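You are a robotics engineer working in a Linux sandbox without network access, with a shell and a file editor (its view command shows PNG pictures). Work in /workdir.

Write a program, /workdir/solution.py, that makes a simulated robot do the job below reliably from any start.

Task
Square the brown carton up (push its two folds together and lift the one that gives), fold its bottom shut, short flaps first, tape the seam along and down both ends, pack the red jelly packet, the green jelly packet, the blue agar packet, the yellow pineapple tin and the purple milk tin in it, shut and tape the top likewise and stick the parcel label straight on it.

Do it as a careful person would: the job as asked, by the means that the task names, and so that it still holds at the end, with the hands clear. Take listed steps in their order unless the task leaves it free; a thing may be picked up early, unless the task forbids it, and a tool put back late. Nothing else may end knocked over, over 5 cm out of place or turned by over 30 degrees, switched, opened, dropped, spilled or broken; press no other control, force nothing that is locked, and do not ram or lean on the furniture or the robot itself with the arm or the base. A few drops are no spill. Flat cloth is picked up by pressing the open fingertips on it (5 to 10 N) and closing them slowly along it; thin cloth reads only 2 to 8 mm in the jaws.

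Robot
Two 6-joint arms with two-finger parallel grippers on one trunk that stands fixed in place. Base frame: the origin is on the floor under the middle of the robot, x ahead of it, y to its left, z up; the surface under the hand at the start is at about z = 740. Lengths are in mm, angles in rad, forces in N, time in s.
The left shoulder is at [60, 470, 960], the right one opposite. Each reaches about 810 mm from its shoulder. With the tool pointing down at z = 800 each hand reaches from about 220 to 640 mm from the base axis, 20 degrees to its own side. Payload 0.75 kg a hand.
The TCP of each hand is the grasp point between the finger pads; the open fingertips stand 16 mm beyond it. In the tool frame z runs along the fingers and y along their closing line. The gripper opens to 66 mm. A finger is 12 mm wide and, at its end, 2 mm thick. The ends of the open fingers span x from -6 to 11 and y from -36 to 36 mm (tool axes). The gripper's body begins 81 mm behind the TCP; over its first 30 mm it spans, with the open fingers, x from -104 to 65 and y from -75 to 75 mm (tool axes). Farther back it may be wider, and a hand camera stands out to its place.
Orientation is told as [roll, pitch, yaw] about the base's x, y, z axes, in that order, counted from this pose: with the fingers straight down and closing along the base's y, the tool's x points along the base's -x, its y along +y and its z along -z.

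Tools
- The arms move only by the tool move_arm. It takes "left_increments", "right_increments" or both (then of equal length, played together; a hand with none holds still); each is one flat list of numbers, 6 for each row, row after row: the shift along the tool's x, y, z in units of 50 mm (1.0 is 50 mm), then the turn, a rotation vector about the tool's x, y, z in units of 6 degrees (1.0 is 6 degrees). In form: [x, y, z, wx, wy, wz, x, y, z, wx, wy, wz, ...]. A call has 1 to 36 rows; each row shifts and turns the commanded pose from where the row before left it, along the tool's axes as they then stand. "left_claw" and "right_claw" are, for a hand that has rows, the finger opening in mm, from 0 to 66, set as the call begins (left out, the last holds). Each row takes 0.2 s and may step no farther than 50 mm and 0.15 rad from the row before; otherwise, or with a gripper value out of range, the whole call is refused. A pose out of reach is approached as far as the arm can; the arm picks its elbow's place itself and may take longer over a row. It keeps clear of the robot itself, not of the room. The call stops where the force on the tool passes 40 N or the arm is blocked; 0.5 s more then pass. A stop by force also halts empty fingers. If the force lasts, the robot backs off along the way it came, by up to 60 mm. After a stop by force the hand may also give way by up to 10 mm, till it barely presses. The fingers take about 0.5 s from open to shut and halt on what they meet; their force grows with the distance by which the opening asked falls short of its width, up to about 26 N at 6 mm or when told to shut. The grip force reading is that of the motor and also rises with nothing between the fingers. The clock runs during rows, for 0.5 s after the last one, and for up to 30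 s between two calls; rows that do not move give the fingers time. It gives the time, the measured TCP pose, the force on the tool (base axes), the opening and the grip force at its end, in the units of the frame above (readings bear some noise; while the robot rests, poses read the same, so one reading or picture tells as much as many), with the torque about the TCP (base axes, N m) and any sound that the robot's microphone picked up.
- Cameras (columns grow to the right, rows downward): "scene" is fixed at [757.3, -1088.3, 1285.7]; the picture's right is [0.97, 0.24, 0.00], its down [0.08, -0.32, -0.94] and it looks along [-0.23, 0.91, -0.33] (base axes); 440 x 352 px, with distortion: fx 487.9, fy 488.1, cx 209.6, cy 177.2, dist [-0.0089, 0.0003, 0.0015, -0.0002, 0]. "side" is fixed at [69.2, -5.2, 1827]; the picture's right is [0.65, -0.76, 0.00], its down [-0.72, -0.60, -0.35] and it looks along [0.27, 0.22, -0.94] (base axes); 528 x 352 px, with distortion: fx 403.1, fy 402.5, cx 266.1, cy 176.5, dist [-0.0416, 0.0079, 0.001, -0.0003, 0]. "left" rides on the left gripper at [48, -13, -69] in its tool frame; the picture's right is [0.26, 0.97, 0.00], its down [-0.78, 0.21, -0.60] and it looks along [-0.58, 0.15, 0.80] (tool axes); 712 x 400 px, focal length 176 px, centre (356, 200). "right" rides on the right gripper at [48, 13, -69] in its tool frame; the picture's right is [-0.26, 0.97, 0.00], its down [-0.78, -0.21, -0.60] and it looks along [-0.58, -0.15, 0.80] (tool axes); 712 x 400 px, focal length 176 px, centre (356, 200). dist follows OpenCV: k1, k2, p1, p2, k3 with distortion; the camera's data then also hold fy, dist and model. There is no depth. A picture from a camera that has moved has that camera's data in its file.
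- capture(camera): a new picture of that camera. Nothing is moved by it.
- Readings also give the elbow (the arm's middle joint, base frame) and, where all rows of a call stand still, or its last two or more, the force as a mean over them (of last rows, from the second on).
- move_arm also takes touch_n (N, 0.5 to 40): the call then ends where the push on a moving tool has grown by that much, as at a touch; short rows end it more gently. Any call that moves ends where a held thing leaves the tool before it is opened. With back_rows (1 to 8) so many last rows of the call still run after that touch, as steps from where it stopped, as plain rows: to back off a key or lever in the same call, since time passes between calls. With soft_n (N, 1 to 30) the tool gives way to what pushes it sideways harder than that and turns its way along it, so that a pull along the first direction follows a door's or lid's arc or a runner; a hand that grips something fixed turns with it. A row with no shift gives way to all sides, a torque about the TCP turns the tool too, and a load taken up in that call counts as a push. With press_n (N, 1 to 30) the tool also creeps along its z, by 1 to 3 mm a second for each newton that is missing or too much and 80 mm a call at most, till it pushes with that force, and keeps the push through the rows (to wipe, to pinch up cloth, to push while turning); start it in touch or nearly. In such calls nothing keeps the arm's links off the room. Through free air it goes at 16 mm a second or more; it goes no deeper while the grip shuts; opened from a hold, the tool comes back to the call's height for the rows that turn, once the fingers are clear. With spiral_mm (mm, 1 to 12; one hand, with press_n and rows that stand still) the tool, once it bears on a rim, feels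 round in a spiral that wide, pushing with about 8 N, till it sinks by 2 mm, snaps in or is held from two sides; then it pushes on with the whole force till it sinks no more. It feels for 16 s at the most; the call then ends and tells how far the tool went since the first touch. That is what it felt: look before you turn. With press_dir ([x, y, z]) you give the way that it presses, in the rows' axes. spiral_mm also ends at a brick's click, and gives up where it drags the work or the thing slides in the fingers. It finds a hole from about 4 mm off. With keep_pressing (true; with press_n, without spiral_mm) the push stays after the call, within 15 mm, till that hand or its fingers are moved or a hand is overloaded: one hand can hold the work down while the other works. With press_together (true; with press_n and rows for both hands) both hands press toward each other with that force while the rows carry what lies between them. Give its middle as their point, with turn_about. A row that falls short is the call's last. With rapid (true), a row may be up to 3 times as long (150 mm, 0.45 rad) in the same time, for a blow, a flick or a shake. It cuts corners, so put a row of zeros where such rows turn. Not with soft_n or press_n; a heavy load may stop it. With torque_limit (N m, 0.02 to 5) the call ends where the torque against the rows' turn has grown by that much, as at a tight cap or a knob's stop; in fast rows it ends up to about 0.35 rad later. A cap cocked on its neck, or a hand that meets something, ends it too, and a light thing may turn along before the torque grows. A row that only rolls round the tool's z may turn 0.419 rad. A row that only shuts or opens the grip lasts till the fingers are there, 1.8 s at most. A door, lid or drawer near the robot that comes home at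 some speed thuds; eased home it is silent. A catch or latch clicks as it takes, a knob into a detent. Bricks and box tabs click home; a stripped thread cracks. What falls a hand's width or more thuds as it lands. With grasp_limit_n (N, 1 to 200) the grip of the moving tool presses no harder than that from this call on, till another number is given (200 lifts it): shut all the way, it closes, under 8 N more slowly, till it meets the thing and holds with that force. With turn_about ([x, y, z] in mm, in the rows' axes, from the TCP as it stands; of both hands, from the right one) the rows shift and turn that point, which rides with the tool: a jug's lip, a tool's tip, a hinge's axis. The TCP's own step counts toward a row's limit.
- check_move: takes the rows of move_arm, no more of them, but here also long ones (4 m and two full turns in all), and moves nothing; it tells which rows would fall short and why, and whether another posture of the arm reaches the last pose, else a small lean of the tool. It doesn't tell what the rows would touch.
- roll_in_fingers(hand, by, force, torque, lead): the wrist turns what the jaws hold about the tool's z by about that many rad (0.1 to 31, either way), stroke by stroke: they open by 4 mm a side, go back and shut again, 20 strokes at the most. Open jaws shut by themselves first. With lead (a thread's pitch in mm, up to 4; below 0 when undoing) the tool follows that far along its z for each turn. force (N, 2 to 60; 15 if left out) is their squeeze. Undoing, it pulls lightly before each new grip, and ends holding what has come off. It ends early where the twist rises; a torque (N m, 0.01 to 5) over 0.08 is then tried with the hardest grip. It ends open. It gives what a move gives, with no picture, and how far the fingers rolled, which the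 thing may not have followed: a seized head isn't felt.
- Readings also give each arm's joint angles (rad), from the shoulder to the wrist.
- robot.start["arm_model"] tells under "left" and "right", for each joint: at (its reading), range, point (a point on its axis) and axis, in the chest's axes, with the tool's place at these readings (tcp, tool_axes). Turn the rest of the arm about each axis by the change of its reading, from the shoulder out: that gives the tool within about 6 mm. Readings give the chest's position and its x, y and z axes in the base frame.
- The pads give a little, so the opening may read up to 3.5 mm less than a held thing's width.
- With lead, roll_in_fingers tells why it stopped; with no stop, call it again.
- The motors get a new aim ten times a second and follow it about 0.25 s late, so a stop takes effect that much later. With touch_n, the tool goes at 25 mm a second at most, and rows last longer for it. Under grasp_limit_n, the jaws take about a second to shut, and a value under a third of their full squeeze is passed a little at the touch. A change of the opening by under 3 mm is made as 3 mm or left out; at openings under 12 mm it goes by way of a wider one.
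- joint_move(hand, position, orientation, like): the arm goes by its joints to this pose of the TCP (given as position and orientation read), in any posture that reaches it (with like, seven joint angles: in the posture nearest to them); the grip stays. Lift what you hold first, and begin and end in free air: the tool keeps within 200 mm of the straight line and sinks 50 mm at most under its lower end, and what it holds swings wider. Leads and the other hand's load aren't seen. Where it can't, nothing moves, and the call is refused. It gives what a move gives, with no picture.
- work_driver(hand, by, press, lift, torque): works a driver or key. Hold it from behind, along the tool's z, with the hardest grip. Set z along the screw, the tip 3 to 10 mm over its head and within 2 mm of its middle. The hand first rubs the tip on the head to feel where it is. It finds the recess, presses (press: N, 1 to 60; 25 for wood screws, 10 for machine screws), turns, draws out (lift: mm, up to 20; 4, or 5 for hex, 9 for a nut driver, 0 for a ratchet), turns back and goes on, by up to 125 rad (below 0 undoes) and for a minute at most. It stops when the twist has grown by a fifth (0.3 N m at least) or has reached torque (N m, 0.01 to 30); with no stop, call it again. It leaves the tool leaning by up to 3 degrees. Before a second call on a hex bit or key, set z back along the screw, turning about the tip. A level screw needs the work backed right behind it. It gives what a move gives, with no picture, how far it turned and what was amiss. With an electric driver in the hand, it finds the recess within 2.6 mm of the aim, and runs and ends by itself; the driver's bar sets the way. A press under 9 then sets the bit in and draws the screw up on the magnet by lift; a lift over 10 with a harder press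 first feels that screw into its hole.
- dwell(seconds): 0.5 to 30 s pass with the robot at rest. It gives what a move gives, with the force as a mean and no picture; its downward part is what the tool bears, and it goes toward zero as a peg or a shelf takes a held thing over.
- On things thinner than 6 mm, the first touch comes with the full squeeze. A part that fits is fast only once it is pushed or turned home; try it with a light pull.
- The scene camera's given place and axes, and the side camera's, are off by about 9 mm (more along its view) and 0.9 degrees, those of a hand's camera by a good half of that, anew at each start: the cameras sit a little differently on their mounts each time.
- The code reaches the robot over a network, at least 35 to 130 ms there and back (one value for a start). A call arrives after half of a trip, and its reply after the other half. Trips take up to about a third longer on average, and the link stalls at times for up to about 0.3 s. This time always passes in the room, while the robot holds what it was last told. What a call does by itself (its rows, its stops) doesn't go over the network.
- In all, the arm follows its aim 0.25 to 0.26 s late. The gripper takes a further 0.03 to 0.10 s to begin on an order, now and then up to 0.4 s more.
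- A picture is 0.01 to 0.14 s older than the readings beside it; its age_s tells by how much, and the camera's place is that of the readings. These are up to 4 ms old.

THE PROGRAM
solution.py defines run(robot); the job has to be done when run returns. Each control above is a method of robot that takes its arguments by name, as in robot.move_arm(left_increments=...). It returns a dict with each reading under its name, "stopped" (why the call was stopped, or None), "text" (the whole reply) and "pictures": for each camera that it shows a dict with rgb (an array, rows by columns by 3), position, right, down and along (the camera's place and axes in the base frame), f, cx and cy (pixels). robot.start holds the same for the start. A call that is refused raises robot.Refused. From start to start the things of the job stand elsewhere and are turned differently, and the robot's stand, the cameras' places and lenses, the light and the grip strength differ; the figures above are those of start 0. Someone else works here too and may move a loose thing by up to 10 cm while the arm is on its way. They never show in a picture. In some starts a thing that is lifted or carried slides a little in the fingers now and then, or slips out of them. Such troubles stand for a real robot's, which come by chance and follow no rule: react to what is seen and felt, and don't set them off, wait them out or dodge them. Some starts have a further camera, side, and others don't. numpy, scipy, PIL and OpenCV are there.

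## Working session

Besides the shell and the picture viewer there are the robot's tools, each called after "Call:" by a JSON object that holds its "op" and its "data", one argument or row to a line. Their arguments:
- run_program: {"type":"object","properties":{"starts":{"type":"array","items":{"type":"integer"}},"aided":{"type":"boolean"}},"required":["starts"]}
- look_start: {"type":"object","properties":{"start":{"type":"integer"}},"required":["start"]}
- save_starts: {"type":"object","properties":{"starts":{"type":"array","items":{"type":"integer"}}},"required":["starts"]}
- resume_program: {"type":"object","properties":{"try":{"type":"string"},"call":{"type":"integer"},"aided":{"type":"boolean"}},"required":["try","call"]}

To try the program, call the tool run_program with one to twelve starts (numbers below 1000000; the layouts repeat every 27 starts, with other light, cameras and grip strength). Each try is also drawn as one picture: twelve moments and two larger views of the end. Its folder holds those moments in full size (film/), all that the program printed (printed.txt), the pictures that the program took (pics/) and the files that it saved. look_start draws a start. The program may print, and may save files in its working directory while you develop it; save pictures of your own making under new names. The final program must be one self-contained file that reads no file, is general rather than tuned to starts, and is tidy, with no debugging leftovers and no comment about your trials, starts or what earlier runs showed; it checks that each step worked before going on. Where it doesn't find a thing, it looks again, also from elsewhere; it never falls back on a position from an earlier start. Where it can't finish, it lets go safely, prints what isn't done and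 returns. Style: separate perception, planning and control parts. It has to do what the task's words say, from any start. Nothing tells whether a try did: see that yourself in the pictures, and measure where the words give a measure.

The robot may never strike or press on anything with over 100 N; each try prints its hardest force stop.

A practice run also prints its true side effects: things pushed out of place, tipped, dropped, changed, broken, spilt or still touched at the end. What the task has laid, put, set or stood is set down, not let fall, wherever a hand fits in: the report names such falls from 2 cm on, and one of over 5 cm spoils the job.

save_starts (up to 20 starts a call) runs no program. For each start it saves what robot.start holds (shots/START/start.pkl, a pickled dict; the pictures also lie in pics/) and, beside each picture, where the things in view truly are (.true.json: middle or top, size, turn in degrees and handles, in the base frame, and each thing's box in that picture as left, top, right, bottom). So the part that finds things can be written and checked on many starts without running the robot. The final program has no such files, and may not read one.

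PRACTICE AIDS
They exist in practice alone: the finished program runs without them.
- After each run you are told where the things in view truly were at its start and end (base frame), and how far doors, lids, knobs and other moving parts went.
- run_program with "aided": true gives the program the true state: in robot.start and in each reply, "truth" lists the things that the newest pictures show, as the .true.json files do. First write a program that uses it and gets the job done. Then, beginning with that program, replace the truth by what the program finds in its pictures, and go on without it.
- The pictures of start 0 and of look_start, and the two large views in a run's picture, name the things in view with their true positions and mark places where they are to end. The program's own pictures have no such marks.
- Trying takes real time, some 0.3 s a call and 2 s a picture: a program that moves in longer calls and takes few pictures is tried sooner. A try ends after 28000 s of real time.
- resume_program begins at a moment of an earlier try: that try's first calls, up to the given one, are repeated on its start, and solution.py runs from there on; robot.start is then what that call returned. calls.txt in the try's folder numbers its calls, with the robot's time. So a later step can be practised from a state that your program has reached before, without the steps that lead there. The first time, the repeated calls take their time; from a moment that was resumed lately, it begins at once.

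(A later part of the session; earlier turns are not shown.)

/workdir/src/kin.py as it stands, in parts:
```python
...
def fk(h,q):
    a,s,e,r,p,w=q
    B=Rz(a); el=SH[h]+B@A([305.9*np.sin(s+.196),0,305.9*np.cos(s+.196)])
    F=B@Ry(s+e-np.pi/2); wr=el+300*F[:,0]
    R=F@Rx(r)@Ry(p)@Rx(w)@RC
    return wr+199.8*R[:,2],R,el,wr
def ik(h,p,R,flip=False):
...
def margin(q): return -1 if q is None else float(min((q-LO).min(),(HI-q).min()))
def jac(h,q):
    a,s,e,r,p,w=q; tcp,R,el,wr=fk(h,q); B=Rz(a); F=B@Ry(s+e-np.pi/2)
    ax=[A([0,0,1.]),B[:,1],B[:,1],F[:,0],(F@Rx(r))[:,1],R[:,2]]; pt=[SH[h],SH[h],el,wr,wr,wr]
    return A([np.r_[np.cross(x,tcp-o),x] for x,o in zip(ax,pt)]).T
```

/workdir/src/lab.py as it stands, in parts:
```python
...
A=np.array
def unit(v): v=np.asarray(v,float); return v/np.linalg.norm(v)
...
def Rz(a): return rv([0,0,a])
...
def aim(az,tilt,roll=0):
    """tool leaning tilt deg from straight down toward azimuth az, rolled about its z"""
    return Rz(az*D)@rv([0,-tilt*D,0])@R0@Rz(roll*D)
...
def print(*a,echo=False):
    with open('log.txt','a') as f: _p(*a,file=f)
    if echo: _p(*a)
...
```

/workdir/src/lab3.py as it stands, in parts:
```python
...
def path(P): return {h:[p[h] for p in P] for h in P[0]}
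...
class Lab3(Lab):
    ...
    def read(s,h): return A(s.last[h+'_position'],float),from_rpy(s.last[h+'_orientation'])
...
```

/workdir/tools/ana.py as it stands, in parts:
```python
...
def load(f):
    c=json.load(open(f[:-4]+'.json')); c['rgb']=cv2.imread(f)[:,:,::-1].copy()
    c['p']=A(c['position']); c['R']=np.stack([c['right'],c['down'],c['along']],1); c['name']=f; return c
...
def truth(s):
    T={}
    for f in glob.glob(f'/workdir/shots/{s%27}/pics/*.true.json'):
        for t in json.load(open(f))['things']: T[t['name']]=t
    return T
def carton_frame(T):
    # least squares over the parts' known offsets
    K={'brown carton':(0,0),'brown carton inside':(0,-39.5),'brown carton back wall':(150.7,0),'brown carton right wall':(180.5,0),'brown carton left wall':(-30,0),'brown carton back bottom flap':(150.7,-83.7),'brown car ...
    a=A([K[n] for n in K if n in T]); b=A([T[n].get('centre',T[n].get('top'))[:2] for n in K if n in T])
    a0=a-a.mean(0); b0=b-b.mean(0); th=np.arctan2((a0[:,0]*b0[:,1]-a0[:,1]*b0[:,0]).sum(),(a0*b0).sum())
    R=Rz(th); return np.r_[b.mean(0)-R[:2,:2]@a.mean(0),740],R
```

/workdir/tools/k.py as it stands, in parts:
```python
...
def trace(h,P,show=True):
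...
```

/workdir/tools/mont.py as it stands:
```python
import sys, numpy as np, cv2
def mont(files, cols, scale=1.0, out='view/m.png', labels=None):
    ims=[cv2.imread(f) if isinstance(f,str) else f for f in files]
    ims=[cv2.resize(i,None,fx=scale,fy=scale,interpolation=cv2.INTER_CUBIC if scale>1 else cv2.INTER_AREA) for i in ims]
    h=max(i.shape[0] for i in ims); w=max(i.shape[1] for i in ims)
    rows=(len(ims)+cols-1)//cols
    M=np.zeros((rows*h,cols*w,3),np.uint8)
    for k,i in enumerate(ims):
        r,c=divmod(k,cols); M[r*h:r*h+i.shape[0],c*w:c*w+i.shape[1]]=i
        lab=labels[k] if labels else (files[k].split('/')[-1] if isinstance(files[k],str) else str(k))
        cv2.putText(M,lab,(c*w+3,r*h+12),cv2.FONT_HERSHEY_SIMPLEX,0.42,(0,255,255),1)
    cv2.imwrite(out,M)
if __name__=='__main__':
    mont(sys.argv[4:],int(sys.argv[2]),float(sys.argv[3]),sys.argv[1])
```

```bash
cd /workdir; for r in 008 009 015 016 019 022; do echo "=== $r"; sed -n '/^def run(robot)/,$p' runs/${r}_start7/solution.py | tail -n +2 | head -24 | cut -c1-220; done 2>/dev/null | head -120
```

```text
=== 008
    L=Lab2(robot)
    yaw=-96.; O=A([440,-13,740.]); U=A([np.cos(yaw*D),np.sin(yaw*D),0]); W=A([0,0,1.]); V=np.cross(W,U)
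    P=lambda u,v,w: O+u*U+v*V+w*W
    RL=aim(yaw,15); RR=aim(yaw+180,10)
    L.jm('left',P(-130,0,160),RL); L.jm('right',P(272,0,160),RR)
    L.move(left=(P(-128,0,40),RL),right=(P(270,0,40),RR),left_claw=56,right_claw=56)
    L.move(left=(P(-128,0,19),RL),right=(P(270,0,21),RR),step=8)
    L.move(left=(P(-114,0,19),RL),right=(P(254,0,21),RR),step=4)
    L.look('left','right')
    for th in (6,12,20,35,50):
        t=th*D; c=150*np.cos(t); s=150*np.sin(t)
        L.move(left=(P(-114,0,19),aim(yaw,15+max(0,th-20))),right=(P(105+c-4,0,19+s),aim(yaw+180,10+th*.5)),step=6,tag=f'th{th}')
        L.look('scene')
    for th in (70,90,105):
        t=th*D; c=140*np.cos(t); s=140*np.sin(t)
        L.move(left=(P(-118,0,19),aim(yaw,50)),right=(P(105+c+12,0,s+15),aim(yaw+180,45)),step=8,tag=f'th{th}')
        L.look('scene','side')
    L.move(right=(P(180,0,160),aim(yaw+180,45)),step=5)
    L.look('scene','side')
    L.wait(5)
    L.look('scene','side')
=== 009
    L=resume(robot,8,5)
    yaw=-96.; O=A([440,-13,740.]); U=A([np.cos(yaw*D),np.sin(yaw*D),0]); W=A([0,0,1.]); V=np.cross(W,U)
    P=lambda u,v,w: O+u*U+v*V+w*W
    RL=aim(yaw,15); RR=aim(yaw+180,10)
    for d in (3,6,9):
        L.move(left=(P(-114+d,0,19),RL),right=(P(254-d,0,21),RR),step=4)
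    L.look('left','right')
    for th in (6,12,20,35,50):
        t=th*D; c=150*np.cos(t); s=150*np.sin(t)
        L.move(left=(P(-105,0,19),aim(yaw,15+max(0,th-20))),right=(P(105+c-12,0,19+s),aim(yaw+180,10+th*.5)),step=6,tag=f'th{th}')
        L.look('scene')
    for th in (70,90,105):
        t=th*D; c=140*np.cos(t); s=140*np.sin(t)
        L.move(left=(P(-118,0,19),aim(yaw,45)),right=(P(105+c+5,0,s+15),aim(yaw+180,45)),step=8,tag=f'th{th}')
        L.look('scene')
    L.move(right=(P(180,0,160),aim(yaw+180,45)),step=5)
    L.look('scene','side')
    L.wait(5)
    L.look('scene','side')
=== 015
    L=resume(robot,9,21)
    yaw=-96.; O=A([440,-13,740.]); U=A([np.cos(yaw*D),np.sin(yaw*D),0]); W=A([0,0,1.]); V=np.cross(W,U)
    P=lambda u,v,w: O+u*U+v*V+w*W
    p,R=L.des['right']; tip=p+R@A([-5,0,14])
    def at(tip,tilt): R=aim(yaw+180,tilt); return (tip-R@A([-5,0,14]),R)
    L.move(right=[at(tip,t) for t in (30,15,0)],turn=.06); L.look('scene')
    for th in (80,90,96):
        t=th*D
        L.move(right=at(P(105+135*np.cos(t)-8,0,135*np.sin(t)),0),step=6); L.look('scene')
    L.wait(10); L.look('scene')
    for th in (80,65,45):
        t=th*D
        L.move(right=at(P(105+135*np.cos(t)+8,0,135*np.sin(t)),0),step=6); L.look('scene')
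    L.by('right',U*40); L.look('scene')
    L.wait(10); L.look('scene')
=== 016
    L=resume(robot,15,26)
    yaw=-96.; O=A([440,-13,740.]); U=A([np.cos(yaw*D),np.sin(yaw*D),0]); W=A([0,0,1.]); V=np.cross(W,U)
    P=lambda u,v,w: O+u*U+v*V+w*W
    def at(tip,tilt): R=aim(yaw+180,tilt); return (tip-R@A([-5,0,14]),R)
    L.move(right=at(P(100,0,120),10),step=4); L.look('scene')
    L.by('left',-U*15,step=4); L.look('scene')
    L.move(right=at(P(85,0,117),10),left=(P(-150,0,40),aim(yaw,45)),step=4); L.look('scene')
    L.move(left=(P(-200,0,160),aim(yaw,45))); L.look('scene')
    for th,r in ((115,116),(130,114),(150,112),(165,112),(175,112)):
        t=th*D
        L.move(right=at(P(103+r*np.cos(t),0,r*np.sin(t)+3),15),step=8); L.look('scene')
    for th,r in ((150,118),(120,122),(90,130),(60,140)):
        t=th*D
        L.move(right=at(P(103+r*np.cos(t),0,r*np.sin(t)+8),15),step=10); L.look('scene')
=== 019
    L=resume(robot,15,26)
    yaw=-96.; O=A([440,-13,740.]); U=A([np.cos(yaw*D),np.sin(yaw*D),0]); W=A([0,0,1.]); V=np.cross(W,U)
    P=lambda u,v,w: O+u*U+v*V+w*W
    def lt(u,w,tilt): R=aim(yaw,tilt); return (P(u,0,w)-R@A([-6,0,16]),R)
    def rt(u,w,tilt): R=aim(yaw+180,tilt); return (P(u,0,w)-R@A([-5,0,14]),R)
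    for d in (8,18,30,40,46):
        L.move(left=lt(105-208*np.cos(d*D),12+208*np.sin(d*D),45+min(20,d)),right=rt(100,135,d*.7),step=8,tag=str(d)); L.look('scene')
    L.move(left=lt(-30,160,65),step=4); L.look('scene')
    for u,w in ((-60,140),(-80,115),(-95,90),(-105,70),(-115,60),(-135,60)):
        L.move(left=lt(u,w,60),right=rt(103,130,30),step=5); L.look('scene')
    L.move(right=rt(140,140,30)); L.look('scene')
=== 022
    L=resume(robot,19,52)
    def box(yaw): U=A([np.cos(yaw*D),np.sin(yaw*D),0]); return U,np.cross(Z,U)
    U,V=box(-95); G=A([443,22,740.])+10*U+80*Z-103*V
    def hands(G,yaw,tilt,back=0):
        U,V=box(yaw); R=aim(yaw+90,tilt)
        return {h:(G-s*104*U-back*R[:,2],R) for h,s in (('left',1),('right',-1))}
    def path(P): return {h:[p[h] for p in P] for h in SH}
    L.move(left=(L.des['left'][0]+Z*120,aim(-95,30)),right=(L.des['right'][0]+Z*60,aim(85,20)))
    L.move(**path([hands(G+Z*130-V*50,-95,30),hands(G,-95,50,50)]),left_claw=40,right_claw=40); L.look('scene','left','right')
    L.move(**hands(G,-95,50),step=10); L.look('scene')
    L.move(**hands(G,-95,50),left_claw=0,right_claw=0,hold=5,grasp_limit_n=8); L.look('scene')
    G2=A([400,10,740+121+103.])
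    def at(a,tilt,up):
        k=a/90; c=A([443,22,0])*(1-k)+A([400,10,0])*k; an=a*D
        off=-103*np.cos(an)*A([1,0,0]); z=max(0,(121+103)*np.sin(an)+80*np.cos(an))
        return hands(A([c[0],c[1]-10*(1-k)*.0,740+z+up])+off,-95+5*k,tilt)
    for a,t in ((15,50),(30,45),(45,30),(60,15),(75,0),(90,-15)):
        L.move(**at(a,t,15),step=15,tag=str(a)); L.look('scene')
    L.wait(3); L.look('scene')
    L.move(**at(90,-15,0),step=5); L.look('scene')
    L.move(**at(90,-15,0),left_claw=40,right_claw=40,hold=4); L.look('scene')
    L.move(**at(90,0,45),step=10); L.look('scene','left','right')
```

```bash
cd /workdir; python3 - <<'P'
import cv2,glob,sys
sys.path.insert(0,'tools')
from mont import mont
fs=sorted(glob.glob('runs/009_start7/pics/*scene.png'))[:9]+sorted(glob.glob('runs/015_start7/pics/*scene.png'))[1:3]+sorted(glob.glob('runs/019_start7/pics/*scene.png'))[1:]
print([f.split('/')[1][:3]+':'+f.split('/')[-1][:3] for f in fs])
mont([cv2.imread(f)[20:230,60:300] for f in fs],6,1.0,'view/a.png',[f.split('/')[1][:3]+':'+f.split('/')[-1][:3] for f in fs])
P
for r in 009 019; do cut -c1-330 runs/${r}_start7/log.txt | sed -e 's/ q=\[[^]]*\]//' -e "s/'[a-z]* \(top\|bottom\) flap': [-0-9.]*,\? \?//g" -e 's/ er=\[[^]]*\]//' -e 's/ t=[0-9.]*//' | grep -v "^    {" | head -34 | cut -c1-110; done; grep "^    {" runs/019_start7/log.txt | sed -e "s/'[a-z]* \(top\|bottom\) flap': [-0-9.]*,\? \?//g" | cut -c1-140
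```

```text
['009:014', '009:016', '009:018', '009:020', '009:022', '009:024', '009:026', '009:028', '009:031', '015:030', '015:032', '019:038', '019:040', '019:042', '019:044', '019:046', '019:048', '019:050', '019:052', '019:054', '019:056', '019:058', '019:060']
#6  l p=[454 103 758] e=[ 2.4  5.2 -1.2] F=[-10  10   4] g=56/0 
#6  r p=[ 415 -268  760] e=[ 1.  -5.1 -1.3] F=[-7 -7  3] g=56/0 
#7  l p=[456 103 758] e=[ 4.6  8.2 -1.4] F=[-9 11  3] g=56/0 
#7  r p=[ 416 -267  760] e=[ 2.1 -7.7 -1.3] F=[-7 -8  4] g=56/0 
#8  l p=[458 103 758] e=[ 7.2 11.7 -1.4] F=[-9 13  5] g=56/0 
#8  r p=[ 418 -267  760] e=[  3.3 -10.4  -1.1] F=[-8 -9  4] g=56/0 
#11 th6 l p=[460 104 758] e=[ 8.5 12.4 -1.5] F=[-8 13  4] g=56/0 
#11 th6 r p=[ 419 -266  773] e=[  3.9 -11.6  -1.5] F=[ 6 -2 -6] g=56/0 
#13 th12 l p=[460 105 758] e=[ 9.  13.2 -1.4] F=[-7 12  5] g=56/0 
#13 th12 r p=[ 420 -265  788] e=[  4.8 -13.3  -2.3] F=[ 7 -4 -4] g=56/0 
#15 th20 l p=[461 106 757] e=[10.3 14.4 -1.6] F=[-6 12  5] g=56/1 
#15 th20 r p=[ 422 -261  809] e=[  6.5 -15.6  -1.3] F=[ 7 -5 -3] g=56/0 
#17 th35 l p=[468 114 758] e=[17.  22.9 -0.6] F=[ 7  5 -5] g=56/0 
#17 th35 r p=[ 425 -250  842] e=[  7.9 -22.4  -3.1] F=[  1 -10  -3] g=56/0 
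#19 th50 l p=[479 127 757] e=[27.8 35.8 -2.1] F=[ 2 15  9] g=56/0 
#19 th50 r p=[ 438 -233  876] e=[ 17.5 -31.2   1.8] F=[ -3 -19   3] g=56/0 
#21 th70 l p=[463 118 756] e=[10.3 13.4 -2.5] F=[ 8 -1 -9] g=56/0 
#21 th70 r p=[ 432 -178  890] e=[ 8.1 -7.9  3.2] F=[-4 -6  4] g=56/1 
#23 th90 l p=[454 109 758] e=[ 2.1  4.4 -1.2] F=[ 8 -4 -9] g=56/0 
#23 th90 r p=[ 431 -126  895] e=[ 2.7 -3.1  0. ] F=[-6 -5  1] g=56/0 
#25 th105 l p=[457 112 758] e=[ 4.8  7.8 -0.8] F=[ 6  0 -7] g=56/0 
#25 th105 r p=[440 -93 891] e=[ 7.4 -6.2  1.1] F=[-5 -8  3] g=56/0 
#27  r p=[ 422 -193  900] e=[ 0.9 -0.7  0.1] F=[ 8  4 -4] g=56/0 
#27 8 l p=[454 108 783] e=[ 1.9  4.  -2.4] F=[ 8 -4 -8] g=56/0 
#27 8 r p=[ 431 -121  889] e=[ 1.9 -2.1  0.9] F=[ 9  7 -2] g=56/0 
#29 18 l p=[453 100 816] e=[ 1.9  3.9 -1.9] F=[ 8 -4 -8] g=56/0 
#29 18 r p=[ 430 -122  888] e=[ 1.4 -2.2  0.1] F=[ 8  6 -1] g=56/0 
#31 30 l p=[453  83 856] e=[ 3.   4.6 -1.6] F=[ 1  0 -7] g=56/0 
#31 30 r p=[ 430 -125  886] e=[ 1.9 -2.8  0. ] F=[ 8  5 -2] g=56/0 
#33 40 l p=[450  62 886] e=[ 2.2  3.9 -0.5] F=[ 2  1 -7] g=56/0 
#33 40 r p=[ 430 -126  884] e=[ 1.5 -3.1 -0.6] F=[ 8  4 -3] g=56/0 
#35 46 l p=[451  48 902] e=[ 5.   5.  -0.5] F=[ 1  3 -6] g=56/0 
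#35 46 r p=[ 430 -129  884] e=[ 1.9 -4.5 -0.4] F=[ 8  3 -3] g=56/0 
#37  l p=[456  46 901] e=[11.3 11.7 -0.1] F=[-7 11  4] g=56/0 
#39  l p=[449  65 882] e=[ 0.6  1.6 -0.8] F=[ 9 -4 -4] g=56/0 
#39  r p=[ 430 -128  881] e=[ 2.  -1.5  1.2] F=[-3 -3  2] g=56/0 
#41  l p=[450  85 857] e=[ 0.4  1.3 -0.6] F=[1 0 2] g=56/0 
#41  r p=[ 430 -128  881] e=[ 1.8 -1.3  1. ] F=[-2 -3  2] g=56/0 
#43  l p=[451  99 832] e=[-0.3  0.8 -1.3] F=[ 0 -2  2] g=56/0 
#43  r p=[ 430 -128  880] e=[ 1.6 -1.   0.8] F=[-5 -3  1] g=56/0 
#45  l p=[452 108 812] e=[-0.4  0.3 -1.1] F=[ 1 -1  2] g=56/0 
#45  r p=[ 430 -128  880] e=[ 1.6 -0.8  0.8] F=[-3 -4  1] g=56/0 
#47  l p=[453 119 801] e=[-0.8  0.5 -1.6] F=[ 1 -1  2] g=56/0 
#47  r p=[ 430 -127  880] e=[ 1.5 -0.6  0.8] F=[-3 -3  1] g=56/0 
#49  l p=[456 138 804] e=[0.1 0.1 1.4] F=[ 8 -4 -7] g=56/0 
#49  r p=[ 429 -126  880] e=[1.  0.2 0.9] F=[-4 -2  0] g=56/0 
#51  r p=[ 424 -163  890] e=[-0.5  0.8  0.8] F=[ 7  5 -2] g=56/0 
    {'back wall': 80.2, 'left wall': 99.8, 'right wall': 99.8} [('brown carton', [441.0, -11.0, 769.0], -95.0, 5)]
    {'back wall': 71.3, 'left wall': 108.7, 'right wall': 108.7} [('brown carton', [441.0, -16.0, 787.0], -96.0, 15)]
    {'back wall': 59.1, 'left wall': 120.9, 'right wall': 120.9} [('brown carton', [442.0, -20.0, 797.0], -95.0, 32)]
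    {'back wall': 49.3, 'left wall': 130.7, 'right wall': 130.7} [('brown carton', [441.0, -29.0, 812.0], -95.0, 43)]
    {'back wall': 45.0, 'left wall': 135.0, 'right wall': 135.0} [('brown carton', [441.0, -35.0, 820.0], -96.0, 49)]
    {'back wall': 45.0, 'left wall': 135.0, 'right wall': 135.0} [('brown carton', [446.0, -39.0, 820.0], -96.0, 48)]
    {'back wall': 51.3, 'left wall': 128.7, 'right wall': 128.7} [('brown carton', [439.0, -29.0, 809.0], -95.0, 41)]
    {'back wall': 60.7, 'left wall': 119.3, 'right wall': 119.3} [('brown carton', [440.0, -18.0, 797.0], -95.0, 32)]
    {'back wall': 69.0, 'left wall': 111.0, 'right wall': 111.0} [('brown carton', [440.0, -10.0, 784.0], -95.0, 24)]
    {'back wall': 75.6, 'left wall': 104.4, 'right wall': 104.4} [('brown carton', [441.0, -5.0, 775.0], -95.0, 18)]
    {'back wall': 81.7, 'left wall': 98.3, 'right wall': 98.3} [('brown carton', [442.0, 4.0, 769.0], -95.0, 15)]
    {'back wall': 96.5, 'left wall': 83.5, 'right wall': 83.5} [('brown carton', [443.0, 22.0, 742.0], -95.0, 0)]
    {'back wall': 96.6, 'left wall': 83.4, 'right wall': 83.4} [('brown carton', [443.0, 22.0, 742.0], -95.0, 0)]
```

View /workdir/view/a.png

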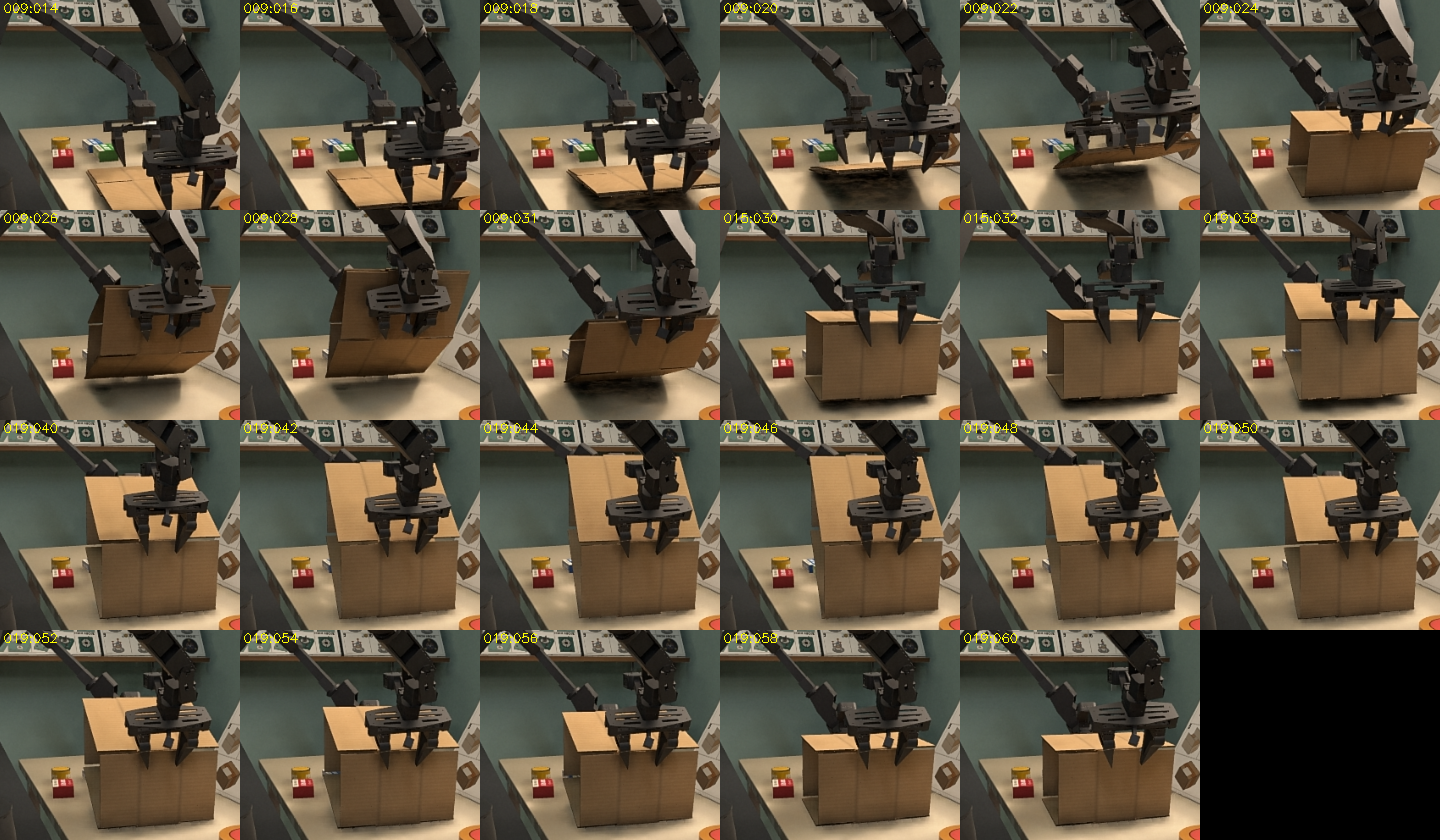

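```bash
cd /workdir; cat tools/calfit.py | cut -c1-240; cat exp/cal.py | cut -c1-200; ls runs/006_start1/pics | wc -l; python3 -c "
import cv2; print(cv2.__version__, hasattr(cv2,'SIFT_create'))
import scipy,numpy; print(scipy.__version__,numpy.__version__)"; cat runs/006_start1/pics/$(ls runs/006_start1/pics | grep left.json | tail -1)
```

```text
exec(open('/workdir/tools/ana.py').read())
np.set_printoptions(precision=2,suppress=True,linewidth=200)
def grav(h,q):
    p,R,el,wr=fk(h,q); J=jac(h,q); ax=J[3:].T; pt=[SH[h],SH[h],el,wr,wr,wr]
    ms=[(0.8,(SH[h]+el)/2,1),(0.7,(el+wr)/2,2),(0.9,wr+100*R[:,2]-15*R[:,0],5)]
    return A([sum(m*9.81e-3*np.dot(np.cross(c-pt[j],[0,0,-1]),ax[j]) for m,c,l in ms if l>=j) for j in range(6)])
def pred(r,x,use):
    h=r['h']; q=r['q']; g=r['g']
    dq=x[:6]*D*use[0]+use[1]*x[6:12]*D*g/A([1,5,3,.7,.7,.15])+use[2]*x[12:18]*D*np.tanh(g/A([1,.3,.3,.1,.1,.03]))+use[3]*x[24:30]*D*(q-A([np.sign(q[0]),.4,1.5,0,1,0]))
    p0,R0_=fk(h,q)[:2]; p1,R1=fk(h,q+dq)[:2]
    cp=R0_.T@(r['p0']-p0)+x[18:21]*use[4]; cR=rv(x[21:24]*D*use[4])@R0_.T@r['R0']
    return p1+R1@cp+x[30:33]*use[5],R1@cR
for s in (1,7):
  o=pickle.load(open(f'/tmp/pnp{s}.pkl','rb'))
  for h in ('left','right'):
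    rs=[r for r in o if r['h']==h and r['k']>60 and r['e']<.3 and np.linalg.norm(r['p']-r['p0'])<32]
    for r in rs:
        r['g']=grav(h,r['q']); C=np.linalg.inv(r['H']+1e-6*np.eye(6))*4+np.diag([.5,.5,.5,.3,.3,.3])**2; r['W']=np.linalg.cholesky(np.linalg.inv(C)).T
    for use in ((0,0,0,0,1,0),(1,0,0,0,1,0),(1,1,0,0,1,0),(1,0,1,0,1,0),(1,1,1,0,1,0),(1,0,0,1,1,0),(1,1,1,1,1,1)):
        def err(x): return [np.r_[r['p']-p,300*lg(r['R']@R.T)] for r in rs for p,R in [pred(r,x,use)]]
        def res(x): return np.r_[np.concatenate([r['W']@e for r,e in zip(rs,err(x))]),x/A([2]*18+[5]*3+[1]*3+[1]*6+[5]*3)]
        f=least_squares(res,np.zeros(33),loss='cauchy',f_scale=2); x=f.x; E=A(err(x))
        print(s,h[0],len(rs),use,'cost %.0f'%f.cost,'med|dp| %.1f'%np.median(np.linalg.norm(E[:,:3],axis=1)),'dR %.2f'%(np.median(np.linalg.norm(E[:,3:],axis=1))/300/D),*[x[a:b] for (a,b),u in zip(((0,6),(6,12),(12,18),(24,30),(18,24),(30,3
def run(robot):
    L=Lab(robot); rng=np.random.default_rng(1)
    t=L.truth['brown carton inside']; yaw=t['yaw']; U=A([np.cos(yaw*D),np.sin(yaw*D),0]); V=np.cross([0,0,1],U)
    C=A(t['top'][:2]+[745.])+40*V+75*U
    park={'left':(300,560,1020),'right':(300,-560,1020)}
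    for h in park: L.jm(h,park[h],aim(0,10))
    for h in park:
        k=0
        while k<26:
            tgt=C+rng.normal(0,25,3)*[1,1,0]
            az=np.arctan2(*(C-SH[h])[[1,0]])/D+rng.uniform(-70,70); R=aim(az,rng.uniform(0,80),rng.uniform(-180,180) if k%2 else rng.uniform(-50,50))
            p=tgt-rng.uniform(130,300)*unit(R@A([0.05,rng.uniform(-.2,.2),1.]))
            q=ik(h,p,R)
            if margin(q)<.15 or p[2]<850 or p[0]>560 or p[0]<230 or q[4]<.15: continue
            body=[p+R@A([x,y,-81]) for x in(-110,65) for y in(-75,75)]+[fk(h,q)[3]-[0,0,50]]
            if min(b[2] for b in body)<870 or max(b[0] for b in body)>640: continue
            d=rng.normal(0,8,3); w=rv(rng.normal(0,.04,3))
            if L.jm(h,p+d+[0,0,15],w@R,like=uncanon(h,q)) is None: continue
            L.move(**{h:(p,R)}); L.cap(h); k+=1
        L.jm(h,park[h],aim(0,10))
112
4.12.0 True
1.16.1 2.3.5
{"position": [248.0, 42.1, 1028.0], "right": [-0.2137, 0.9713, -0.1044], "down": [0.3758, 0.1804, 0.909], "along": [0.9018, 0.155, -0.4035], "f": 175.8, "cx": 356.0, "cy": 200.0, "age_s": 0.053}
```

```bash
cd /workdir; python3 - <<'P'
import cv2,glob,sys
sys.path.insert(0,'tools')
from mont import mont
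fs=sorted(glob.glob('runs/006_start1/pics/*left.png'))[1::2][:8]+sorted(glob.glob('runs/006_start1/pics/*right.png'))[1::2][:8]
mont([cv2.imread(f) for f in fs],4,0.5,'view/a.png',[f.split('/')[-1][:3] for f in fs])
P
```

```text
(no output)
```

View /workdir/view/a.png

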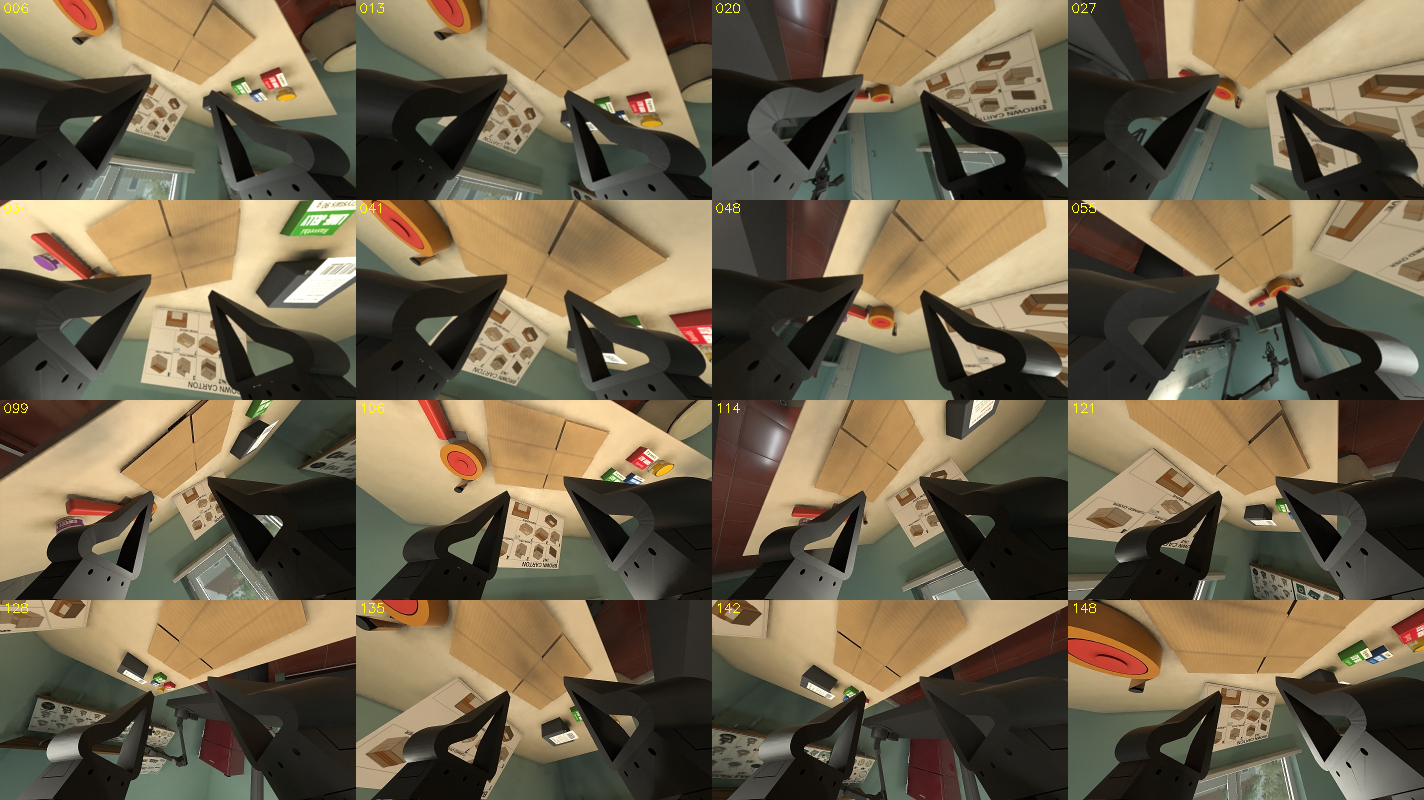

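```bash
cd /workdir; python3 - <<'P'
exec(open('tools/ana.py').read())
np.set_printoptions(precision=2)
for s in range(27):
    r=pickle.load(open(f'shots/{s}/start.pkl','rb')); T=truth(s)
    try: O,R=carton_frame(T); c=(np.round(O[:2]).astype(int).tolist(),round(np.arctan2(R[1,0],R[0,0])/D))
    except Exception as e: c=None
    print(s,np.round(r['left_position']).astype(int),np.round(r['right_position']).astype(int),'q5',r['left_joint angles'][5],r['right_joint angles'][5],c,[ (n.split()[0][0],[int(x) for x in T[n]['centre'][:2]],int(T[n]['yaw'])) for n in ('red jelly packet','green jelly packet','blue agar packet','yellow pineapple tin','purple milk tin') if n in T])
print([k for k in r]); print(r['arm_model']['left'])
P
cat tools/pnp.py | cut -c1-220 | head -30
```

```text
0 [ 322  455 1048] [352   5 973] q5 1.531 1.826 ([464, 188], -98) [('r', [320, 434], -92), ('g', [415, 393], -104), ('b', [442, 517], -71), ('y', [337, 554], -89), ('p', [399, -297], -102)]
1 [ 364  316 1008] [350 -33 978] q5 1.4 1.635 ([428, 71], -84) [('r', [325, 339], -96), ('g', [415, 306], -100), ('b', [400, 415], -94), ('y', [330, 453], -93), ('p', [373, -392], -99)]
2 [345 327 982] [ 404 -579  964] q5 1.307 1.292 ([465, 117], -72) [('r', [325, 335], -70), ('g', [404, 353], -93), ('b', [434, 491], -98), ('y', [319, 475], -102), ('p', [364, -342], -66)]
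3 [271 412 989] [ 409 -558  941] q5 1.353 1.218 ([478, 160], -92) [('r', [360, 413], -109), ('g', [450, 412], -94), ('b', [478, 533], -89), ('y', [376, 523], -59), ('p', [443, -298], -117)]
4 [ 359  214 1058] [ 334 -112 1039] q5 1.611 1.637 ([482, -19], -80) [('r', [306, 181], -79), ('g', [397, 225], -103), ('b', [428, 332], -68), ('y', [312, 337], -91), ('p', [370, -501], -76)]
5 [ 349  230 1059] [ 351  -30 1007] q5 1.595 1.765 ([486, 2], -91) [('r', [342, 278], -88), ('g', [411, 265], -89), ('b', [434, 377], -83), ('y', [330, 401], -116), ('p', [351, -435], -80)]
6 [ 410  358 1073] [ 288  -22 1014] q5 1.639 1.688 ([436, 23], -77) [('r', [348, 277], -92), ('g', [415, 260], -90), ('b', [434, 402], -75), ('y', [314, 392], -85), ('p', [379, -428], -95)]
7 [ 336  249 1081] [344 -75 980] q5 1.653 1.52 ([440, -13], -96) [('r', [299, 198], -99), ('g', [414, 221], -92), ('b', [407, 323], -88), ('y', [320, 332], -97), ('p', [369, -496], -90)]
8 [361 261 986] [ 352  -25 1023] q5 1.351 1.868 ([447, 39], -85) [('r', [329, 239], -96), ('g', [412, 267], -89), ('b', [386, 404], -104), ('y', [304, 352], -98), ('p', [383, -430], -99)]
9 [ 341  242 1080] [345 -71 997] q5 1.656 1.588 ([444, 38], -95) [('r', [331, 286], -94), ('g', [411, 271], -94), ('b', [436, 370], -93), ('y', [321, 373], -80), ('p', [376, -450], -90)]
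10 [405 259 984] [ 283  -55 1045] q5 1.386 1.702 ([519, -29], -87) [('r', [349, 211], -87), ('g', [462, 190], -93), ('b', [470, 316], -99), ('y', [366, 337], -106), ('p', [429, -482], -90)]
11 [375 426 982] [288   6 988] q5 1.309 1.686 ([468, 183], -89) [('r', [332, 435], -93), ('g', [410, 397], -83), ('b', [422, 554], -107), ('y', [318, 554], -92), ('p', [383, -297], -110)]
12 [ 370  316 1073] [350 -36 972] q5 1.621 1.602 ([483, 33], -91) [('r', [393, 280], -98), ('g', [465, 260], -90), ('b', [460, 370], -89), ('y', [370, 399], -107), ('p', [435, -427], -86)]
13 [ 301  468 1067] [288   9 948] q5 1.606 1.56 ([436, 137], -117) [('r', [330, 400], -103), ('g', [414, 395], -94), ('b', [437, 513], -77), ('y', [344, 551], -109), ('p', [359, -288], -69)]
14 [376 453 984] [ 287  -17 1017] q5 1.316 1.712 ([503, 132], -97) [('r', [356, 375], -89), ('g', [440, 334], -95), ('b', [464, 470], -95), ('y', [394, 461], -103), ('p', [453, -332], -107)]
15 [ 335  423 1028] [287  24 948] q5 1.454 1.616 ([445, 183], -124) [('r', [324, 436], -102), ('g', [408, 388], -86), ('b', [427, 555], -81), ('y', [338, 532], -67), ('p', [359, -303], -93)]
16 [ 330  256 1069] [ 288  -15 1006] q5 1.607 1.677 ([457, 63], -92) [('r', [325, 286], -85), ('g', [406, 284], -99), ('b', [422, 434], -120), ('y', [304, 443], -90), ('p', [347, -398], -109)]
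17 [ 336  397 1078] [288  14 949] q5 1.625 1.574 ([448, 169], -100) [('r', [298, 417], -104), ('g', [392, 399], -89), ('b', [416, 523], -105), ('y', [336, 528], -67), ('p', [347, -293], -88)]
18 [ 369  393 1051] [ 409 -559  940] q5 1.536 1.213 ([497, 183], -111) [('r', [362, 437], -110), ('g', [448, 412], -86), ('b', [477, 529], -67), ('y', [351, 531], -106), ('p', [423, -285], -108)]
19 [ 374  316 1079] [ 397 -598  941] q5 1.644 1.215 ([451, 77], -104) [('r', [333, 326], -85), ('g', [413, 301], -93), ('b', [392, 436], -84), ('y', [299, 446], -85), ('p', [395, -381], -87)]
20 [321 360 999] [ 406 -570  939] q5 1.36 1.211 ([475, 131], -103) [('r', [341, 387], -102), ('g', [415, 360], -90), ('b', [426, 471], -73), ('y', [315, 492], -105), ('p', [403, -343], -108)]
21 [ 449  373 1054] [ 286  -35 1073] q5 1.606 1.88 ([444, 29], -118) [('r', [339, 282], -77), ('g', [414, 330], -87), ('b', [436, 435], -93), ('y', [335, 407], -94), ('p', [362, -395], -99)]
22 [411 228 992] [ 335 -112 1010] q5 1.442 1.541 ([471, -34], -89) [('r', [324, 194], -108), ('g', [403, 228], -87), ('b', [424, 354], -99), ('y', [310, 335], -73), ('p', [398, -493], -91)]
23 [392 384 982] [352 -19 972] q5 1.318 1.67 ([428, 70], -86) [('r', [303, 331], -79), ('g', [401, 318], -86), ('b', [438, 423], -76), ('y', [339, 431], -76), ('p', [405, -395], -80)]
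24 [ 369  465 1080] [ 288  -15 1064] q5 1.632 1.939 ([448, 80], -119) [('r', [298, 365], -86), ('g', [409, 339], -87), ('b', [414, 461], -93), ('y', [344, 492], -87), ('p', [356, -336], -88)]
25 [ 319  152 1039] [ 283  -54 1031] q5 1.573 1.655 ([473, -40], -86) [('r', [308, 233], -90), ('g', [408, 226], -99), ('b', [388, 338], -81), ('y', [314, 324], -75), ('p', [371, -487], -74)]
26 [476 347 990] [ 288  -22 1039] q5 1.445 1.784 ([476, 39], -102) [('r', [331, 269], -101), ('g', [411, 234], -80), ('b', [408, 384], -123), ('y', [322, 401], -90), ('p', [372, -446], -90)]
['stopped', 'text', 'time', 'left_position', 'left_orientation', 'left_force', 'left_wrist_torque', 'left_finger_gap', 'left_finger_force', 'left_joint angles', 'left_elbow', 'right_position', 'right_orientation', 'right_force', 'right_wrist_torque', 'right_finger_gap', 'right_finger_force', 'right_joint angles', 'right_elbow', 'chest position', 'chest axes', 'pictures', 'arm_model']
{'at': [0.28833, 0.2796, 0.0, 1.43152, -0.00017, 1.44601, 0.28623], 'range': [[-3.05433, 3.05433], [-1.81514, 1.22173], [0.0, 0.0], [0.03491, 3.10669], [-3.05433, 3.05433], [-1.8326, 2.19911], [-3.05433, 3.05433]], 'point': [[60.0, 470.0, -48.1], [60.0, 470.0, 0.0], [60.0, 470.0, 0.0], [194.3, 430.2, 271.9], [384.1, 373.8, 243.9], [479.0, 345.7, 229.9], [477.5, 346.2, 125.2]], 'axis': [[0.0, 0.0, -1.0], [0.2844, 0.9587, 0.0], [0.0, 0.0, 0.0], [0.2844, 0.9587, 0.0], [-0.9493, 0.2816, 0.1399], [0.2844, 0.9587, 0.0002], [0.0148, -0.0046, 0.9999]], 'slides': [False, False, False, False, False, False, False], 'tcp': [476.2, 346.6, 30.2], 'tool_axes': [[-0.9999, 0.0014, 0.014], [0.0014, 1.0, 0.0046], [-0.014, 0.0046, -0.9999]]}
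exec(open('/workdir/tools/ana.py').read())
OUT=[((-101,-117,7.5),(41,-117,12.3)),((49,-121,12.6),(251,-121,12.6)),((253.5,-118,10),(253.5,-48,10)),((257,-42,10),(257,42,10)),((253.5,48,10),(253.5,118,10)),((251,121,12.6),(49,121,12.6)),((41,117,12.3),(-101,117,7.
def samples(O,R):
    X=[];Tn=[]
    for a,b in OUT:
        a=A(a,float);b=A(b,float);n=int(np.linalg.norm(b-a)/6)+1
        for t in np.linspace(0,1,n): X.append(O+R@(a+(b-a)*t)); Tn.append(R@unit(b-a))
    return A(X),A(Tn)
def fit(c,X,Tn,p,R):
    I=c['rgb'].astype(float)+4; s=np.log(I[...,0]/I[...,2]); dark=I.max(2)<62
    dark=cv2.dilate(cv2.morphologyEx(dark.astype(np.uint8),cv2.MORPH_OPEN,np.ones((7,7),np.uint8)),np.ones((7,7),np.uint8))
    lum=np.log(I[...,1]); F=gaussian_filter(s,1.0); Lm=gaussian_filter(lum,.7)
    x=np.zeros(6)
    for N in (30,22,14,8,5,4,3):
        P=p+x[:3];Q=rv(x[3:]/300)@R
        u=proj(c,X,P,Q); t=proj(c,X+Tn,P,Q)-u; t/=np.linalg.norm(t,axis=1)[:,None]+1e-9; nr=np.stack([-t[:,1],t[:,0]],1)
        ts=np.arange(-N-2,N+2.1,.5); pts=u[:,None]+nr[:,None]*ts[None,:,None]
        g=lambda im,o=1: map_coordinates(im,[pts[...,1],pts[...,0]],order=o,mode='constant',cval=np.nan)
        f=g(F); dk=g(dark.astype(float),0); l=g(Lm)
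        if N>5: gr=f[:,:-8]-f[:,8:]
        else: gr=(f[:,2:-6]-f[:,6:-2])*.3+np.abs(l[:,3:-5]-l[:,5:-3])*(l[:,3:-5]>l[:,5:-3])*0+ (f[:,:-8]-f[:,8:])*.3
        gr=np.where((dk[:,:-8]+dk[:,8:]==0)&np.isfinite(gr),gr,0)
        k=gr.argmax(1); w=gr.max(1); ok=(w>(.08 if N>5 else .05))&(((X-P)@Q)[:,2]>20)&(k>0)&(k<gr.shape[1]-1)
        tg=u+nr*ts[4:-4][k][:,None]
        def res(x): return np.r_[((proj(c,X[ok],p+x[:3],rv(x[3:]/300)@R)-tg[ok])*nr[ok]).sum(1),x[:3]/(4 if N>8 else 40),x[3:]/30]
        r=least_squares(res,x,loss='cauchy',f_scale=max(N/5,.8)); x=r.x
    J=r.jac; return p+x[:3],rv(x[3:]/300)@R,ok.sum(),np.median(np.abs(r.fun)),J.T@J
if __name__=='__main__':
  for s in (1,7):
    d=rundir(6,s); O,R=carton_frame(truth(s)); X,Tn=samples(O,R); S=states(d); ims=[]; out=[]
```

```bash
cd /workdir; cat > /tmp/design.py <<'P'
exec(open('/workdir/tools/ana.py').read())
np.set_printoptions(precision=2)
rng=np.random.default_rng(0)
MP={'left':A([48,-13,-69.]),'right':A([48,13,-69.])}
def mR(h):
    s=1 if h=='left' else -1
    return A([unit([.26*s,.97,0]),unit([-.78,.21*s,-.6]),unit([-.58,.15*s,.8])]).T
def outline(O,yaw):
    R=Rz(yaw*D); P=[(-105,-118),(255,-121),(255,121),(-105,118)]; X=[];T=[];E=[]
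    for i in range(4):
        a=A([*P[i],8.]);b=A([*P[(i+1)%4],8.])
        for t in np.linspace(.03,.97,16): X.append(A([*O,740])+R@(a+(b-a)*t)); T.append(R@unit(b-a))
    return A(X),A(T)
LAY=[((464,188),-98),((440,-13),-96),((448,80),-119),((519,-29),-87),((465,117),-72)]
def info(h,q,lay):
    p,R,el,wr=fk(h,q); cp=p+R@MP[h]; cR=R@mR(h); X,T=outline(*lay)
    pr=lambda X:(lambda Y:(A([356,200])+176*Y[:,:2]/np.maximum(Y[:,2:],1),Y[:,2]))((X-cp)@cR)
    u,z=pr(X); t=pr(X+T)[0]-u; t/=np.linalg.norm(t,axis=1)[:,None]; n=np.stack([-t[:,1],t[:,0]],1)
    ok=(z>40)&(u[:,0]>10)&(u[:,0]<700)&(u[:,1]>5)&(u[:,1]<150)
    g=np.stack([((pr(X+e*.1)[0]-u)*n).sum(1)/.1 for e in np.eye(3)],1)[ok]; X=X[ok]
    Jc=np.c_[-g,-np.cross(X-cp,g)]
    J=jac(h,q); Jq=np.r_[J[:3]+np.cross(J[3:].T,cp-p).T,J[3:]]
    Jm=np.block([[R,np.zeros((3,3))],[np.zeros((3,3)),R]])
    H=np.zeros((len(g),27)); k=0 if h=='left' else 12
    H[:,k:k+6]=Jc@Jq; H[:,k+6:k+12]=Jc@Jm; H[:,24:26]=g[:,:2]; H[:,26]=np.cross(X-A([*lay[0],0]),g)[:,2]
    S=Jc@np.diag([.3,.3,.3,.001,.001,.001])**2@Jc.T+np.eye(len(g))*.6**2
    return H.T@np.linalg.solve(S,H) if len(g) else np.zeros((27,27)),ok.sum()
prior=np.diag(1/np.r_[([1.3*D]*6+[3]*3+[.35*D]*3)*2,100,100,1]**2)
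def mirror(q): return q*A([-1,1,1,-1,1,-1])
work=[('right',(480,-70,880),aim(44,18)),('right',(410,-40,900),aim(90,45)),('right',(400,-380,770),aim(10,0)),('left',(330,85,880),aim(44,18)),('left',(400,60,900),aim(-90,45)),('left',(400,450,770),aim(-90,25)),('left',(400,20,780),aim(-46,25))]
W=[]
for h,p,R in work:
    G=np.zeros((3,27)); k=0 if h=='left' else 12; G[:,k:k+6]=jac(h,ik(h,p,R))[:3]; W.append(G)
def cost(Hs): return np.mean([np.sqrt(np.mean([np.trace(G@C@G.T) for G in W])) for H in Hs for C in [np.linalg.inv(H)]])
C=[]
while len(C)<900:
    p=A([rng.uniform(280,560),-rng.uniform(120,400),rng.uniform(890,1050)]); R=aim(rng.uniform(-40,150),rng.uniform(0,70),rng.uniform(-170,170)); q=ik('right',p,R)
    if margin(q)<.2 or q[4]<.3 or q[2]<.75: continue
    body=A([p+R@A([x,y,z]) for x in(-115,70) for y in(-80,80) for z in(-81,-140)]+[fk('right',q)[3]-[0,0,50],p+R@A([0,36,16]),p+R@A([0,-36,16])])
    if body[:,2].min()<875 or body[:,0].max()>650 or body[:,1].max()>-45 or body[:,0].min()<215: continue
    I=[(info('right',q,l),info('left',mirror(q),l)) for l in LAY]
    if np.mean([a[1]+b[1] for a,b in I])<60: continue
    C.append((q,p,R,[a[0]+b[0] for a,b in I],np.mean([a[1]+b[1] for a,b in I])/2))
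sel=[]
tot=lambda s:[prior+sum(C[i][3][l] for i in s) for l in range(len(LAY))]
for k in range(10):
    sel.append(min((i for i in range(len(C)) if i not in sel),key=lambda i:cost(tot(sel+[i])))); print(k,cost(tot(sel)))
for i in sel: q,p,R,_,n=C[i]; print(q.round(2).tolist(),p.round(),'az %.0f tilt %.0f'%(np.arctan2(R[1,2],R[0,2])/D,np.arccos(-R[2,2])/D),n)
print(np.sqrt(np.diag(np.linalg.inv(tot(sel)[2])))/np.r_[([D]*6+[1]*3+[D]*3)*2,1,1,D])
P
time python3 /tmp/design.py
```

```text
0 7.354210104343518
1 3.3057606956380576
2 1.7853999173184079
3 1.2446506998353297
4 0.9856681695804352
5 0.8277591833249824
6 0.7280970595793648
7 0.6710086843040985
8 0.620040493560429
9 0.5823474094232232
[0.55, 0.11, 1.87, 0.18, 0.55, -0.43] [ 462. -203.  970.] az 41 tilt 36 40.7
[-0.14, 0.52, 1.46, 0.87, 1.63, -0.25] [ 491. -376.  957.] az 104 tilt 55 48.0
[0.11, 0.55, 1.38, 0.47, 1.76, -2.81] [ 438. -336.  928.] az 144 tilt 41 42.3
[0.93, 0.12, 1.62, -0.14, 1.31, 1.07] [ 325. -159. 1002.] az -4 tilt 9 31.4
[-0.01, -0.09, 2.47, 1.9, 0.55, -2.54] [ 442. -374.  948.] az 34 tilt 60 43.8
[0.76, 0.4, 1.36, -0.1, 1.14, -2.52] [ 447. -131.  965.] az 22 tilt 15 30.0
[-0.18, 0.61, 1.51, 0.98, 1.69, -1.77] [ 482. -381.  933.] az 104 tilt 66 52.7
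[0.01, 0.74, 1.18, 1.06, 1.71, 2.74] [ 525. -292.  957.] az 110 tilt 66 37.6
[0.72, -0.09, 2.05, 0.79, 0.33, 0.36] [ 382. -128. 1035.] az 57 tilt 55 30.3
[0.85, 0.18, 1.59, -0.07, 1.29, -2.26] [ 350. -162.  988.] az 11 tilt 6 30.6
[0.04 0.07 0.09 0.03 0.05 0.34 0.44 0.41 0.39 0.04 0.07 0.34 0.04 0.07 0.08 0.03 0.05 0.34 0.45 0.41 0.39 0.04 0.06 0.34 0.37 0.42 0.05]
real	1m8.209s
user	1m3.740s
sys	0m0.331s
```

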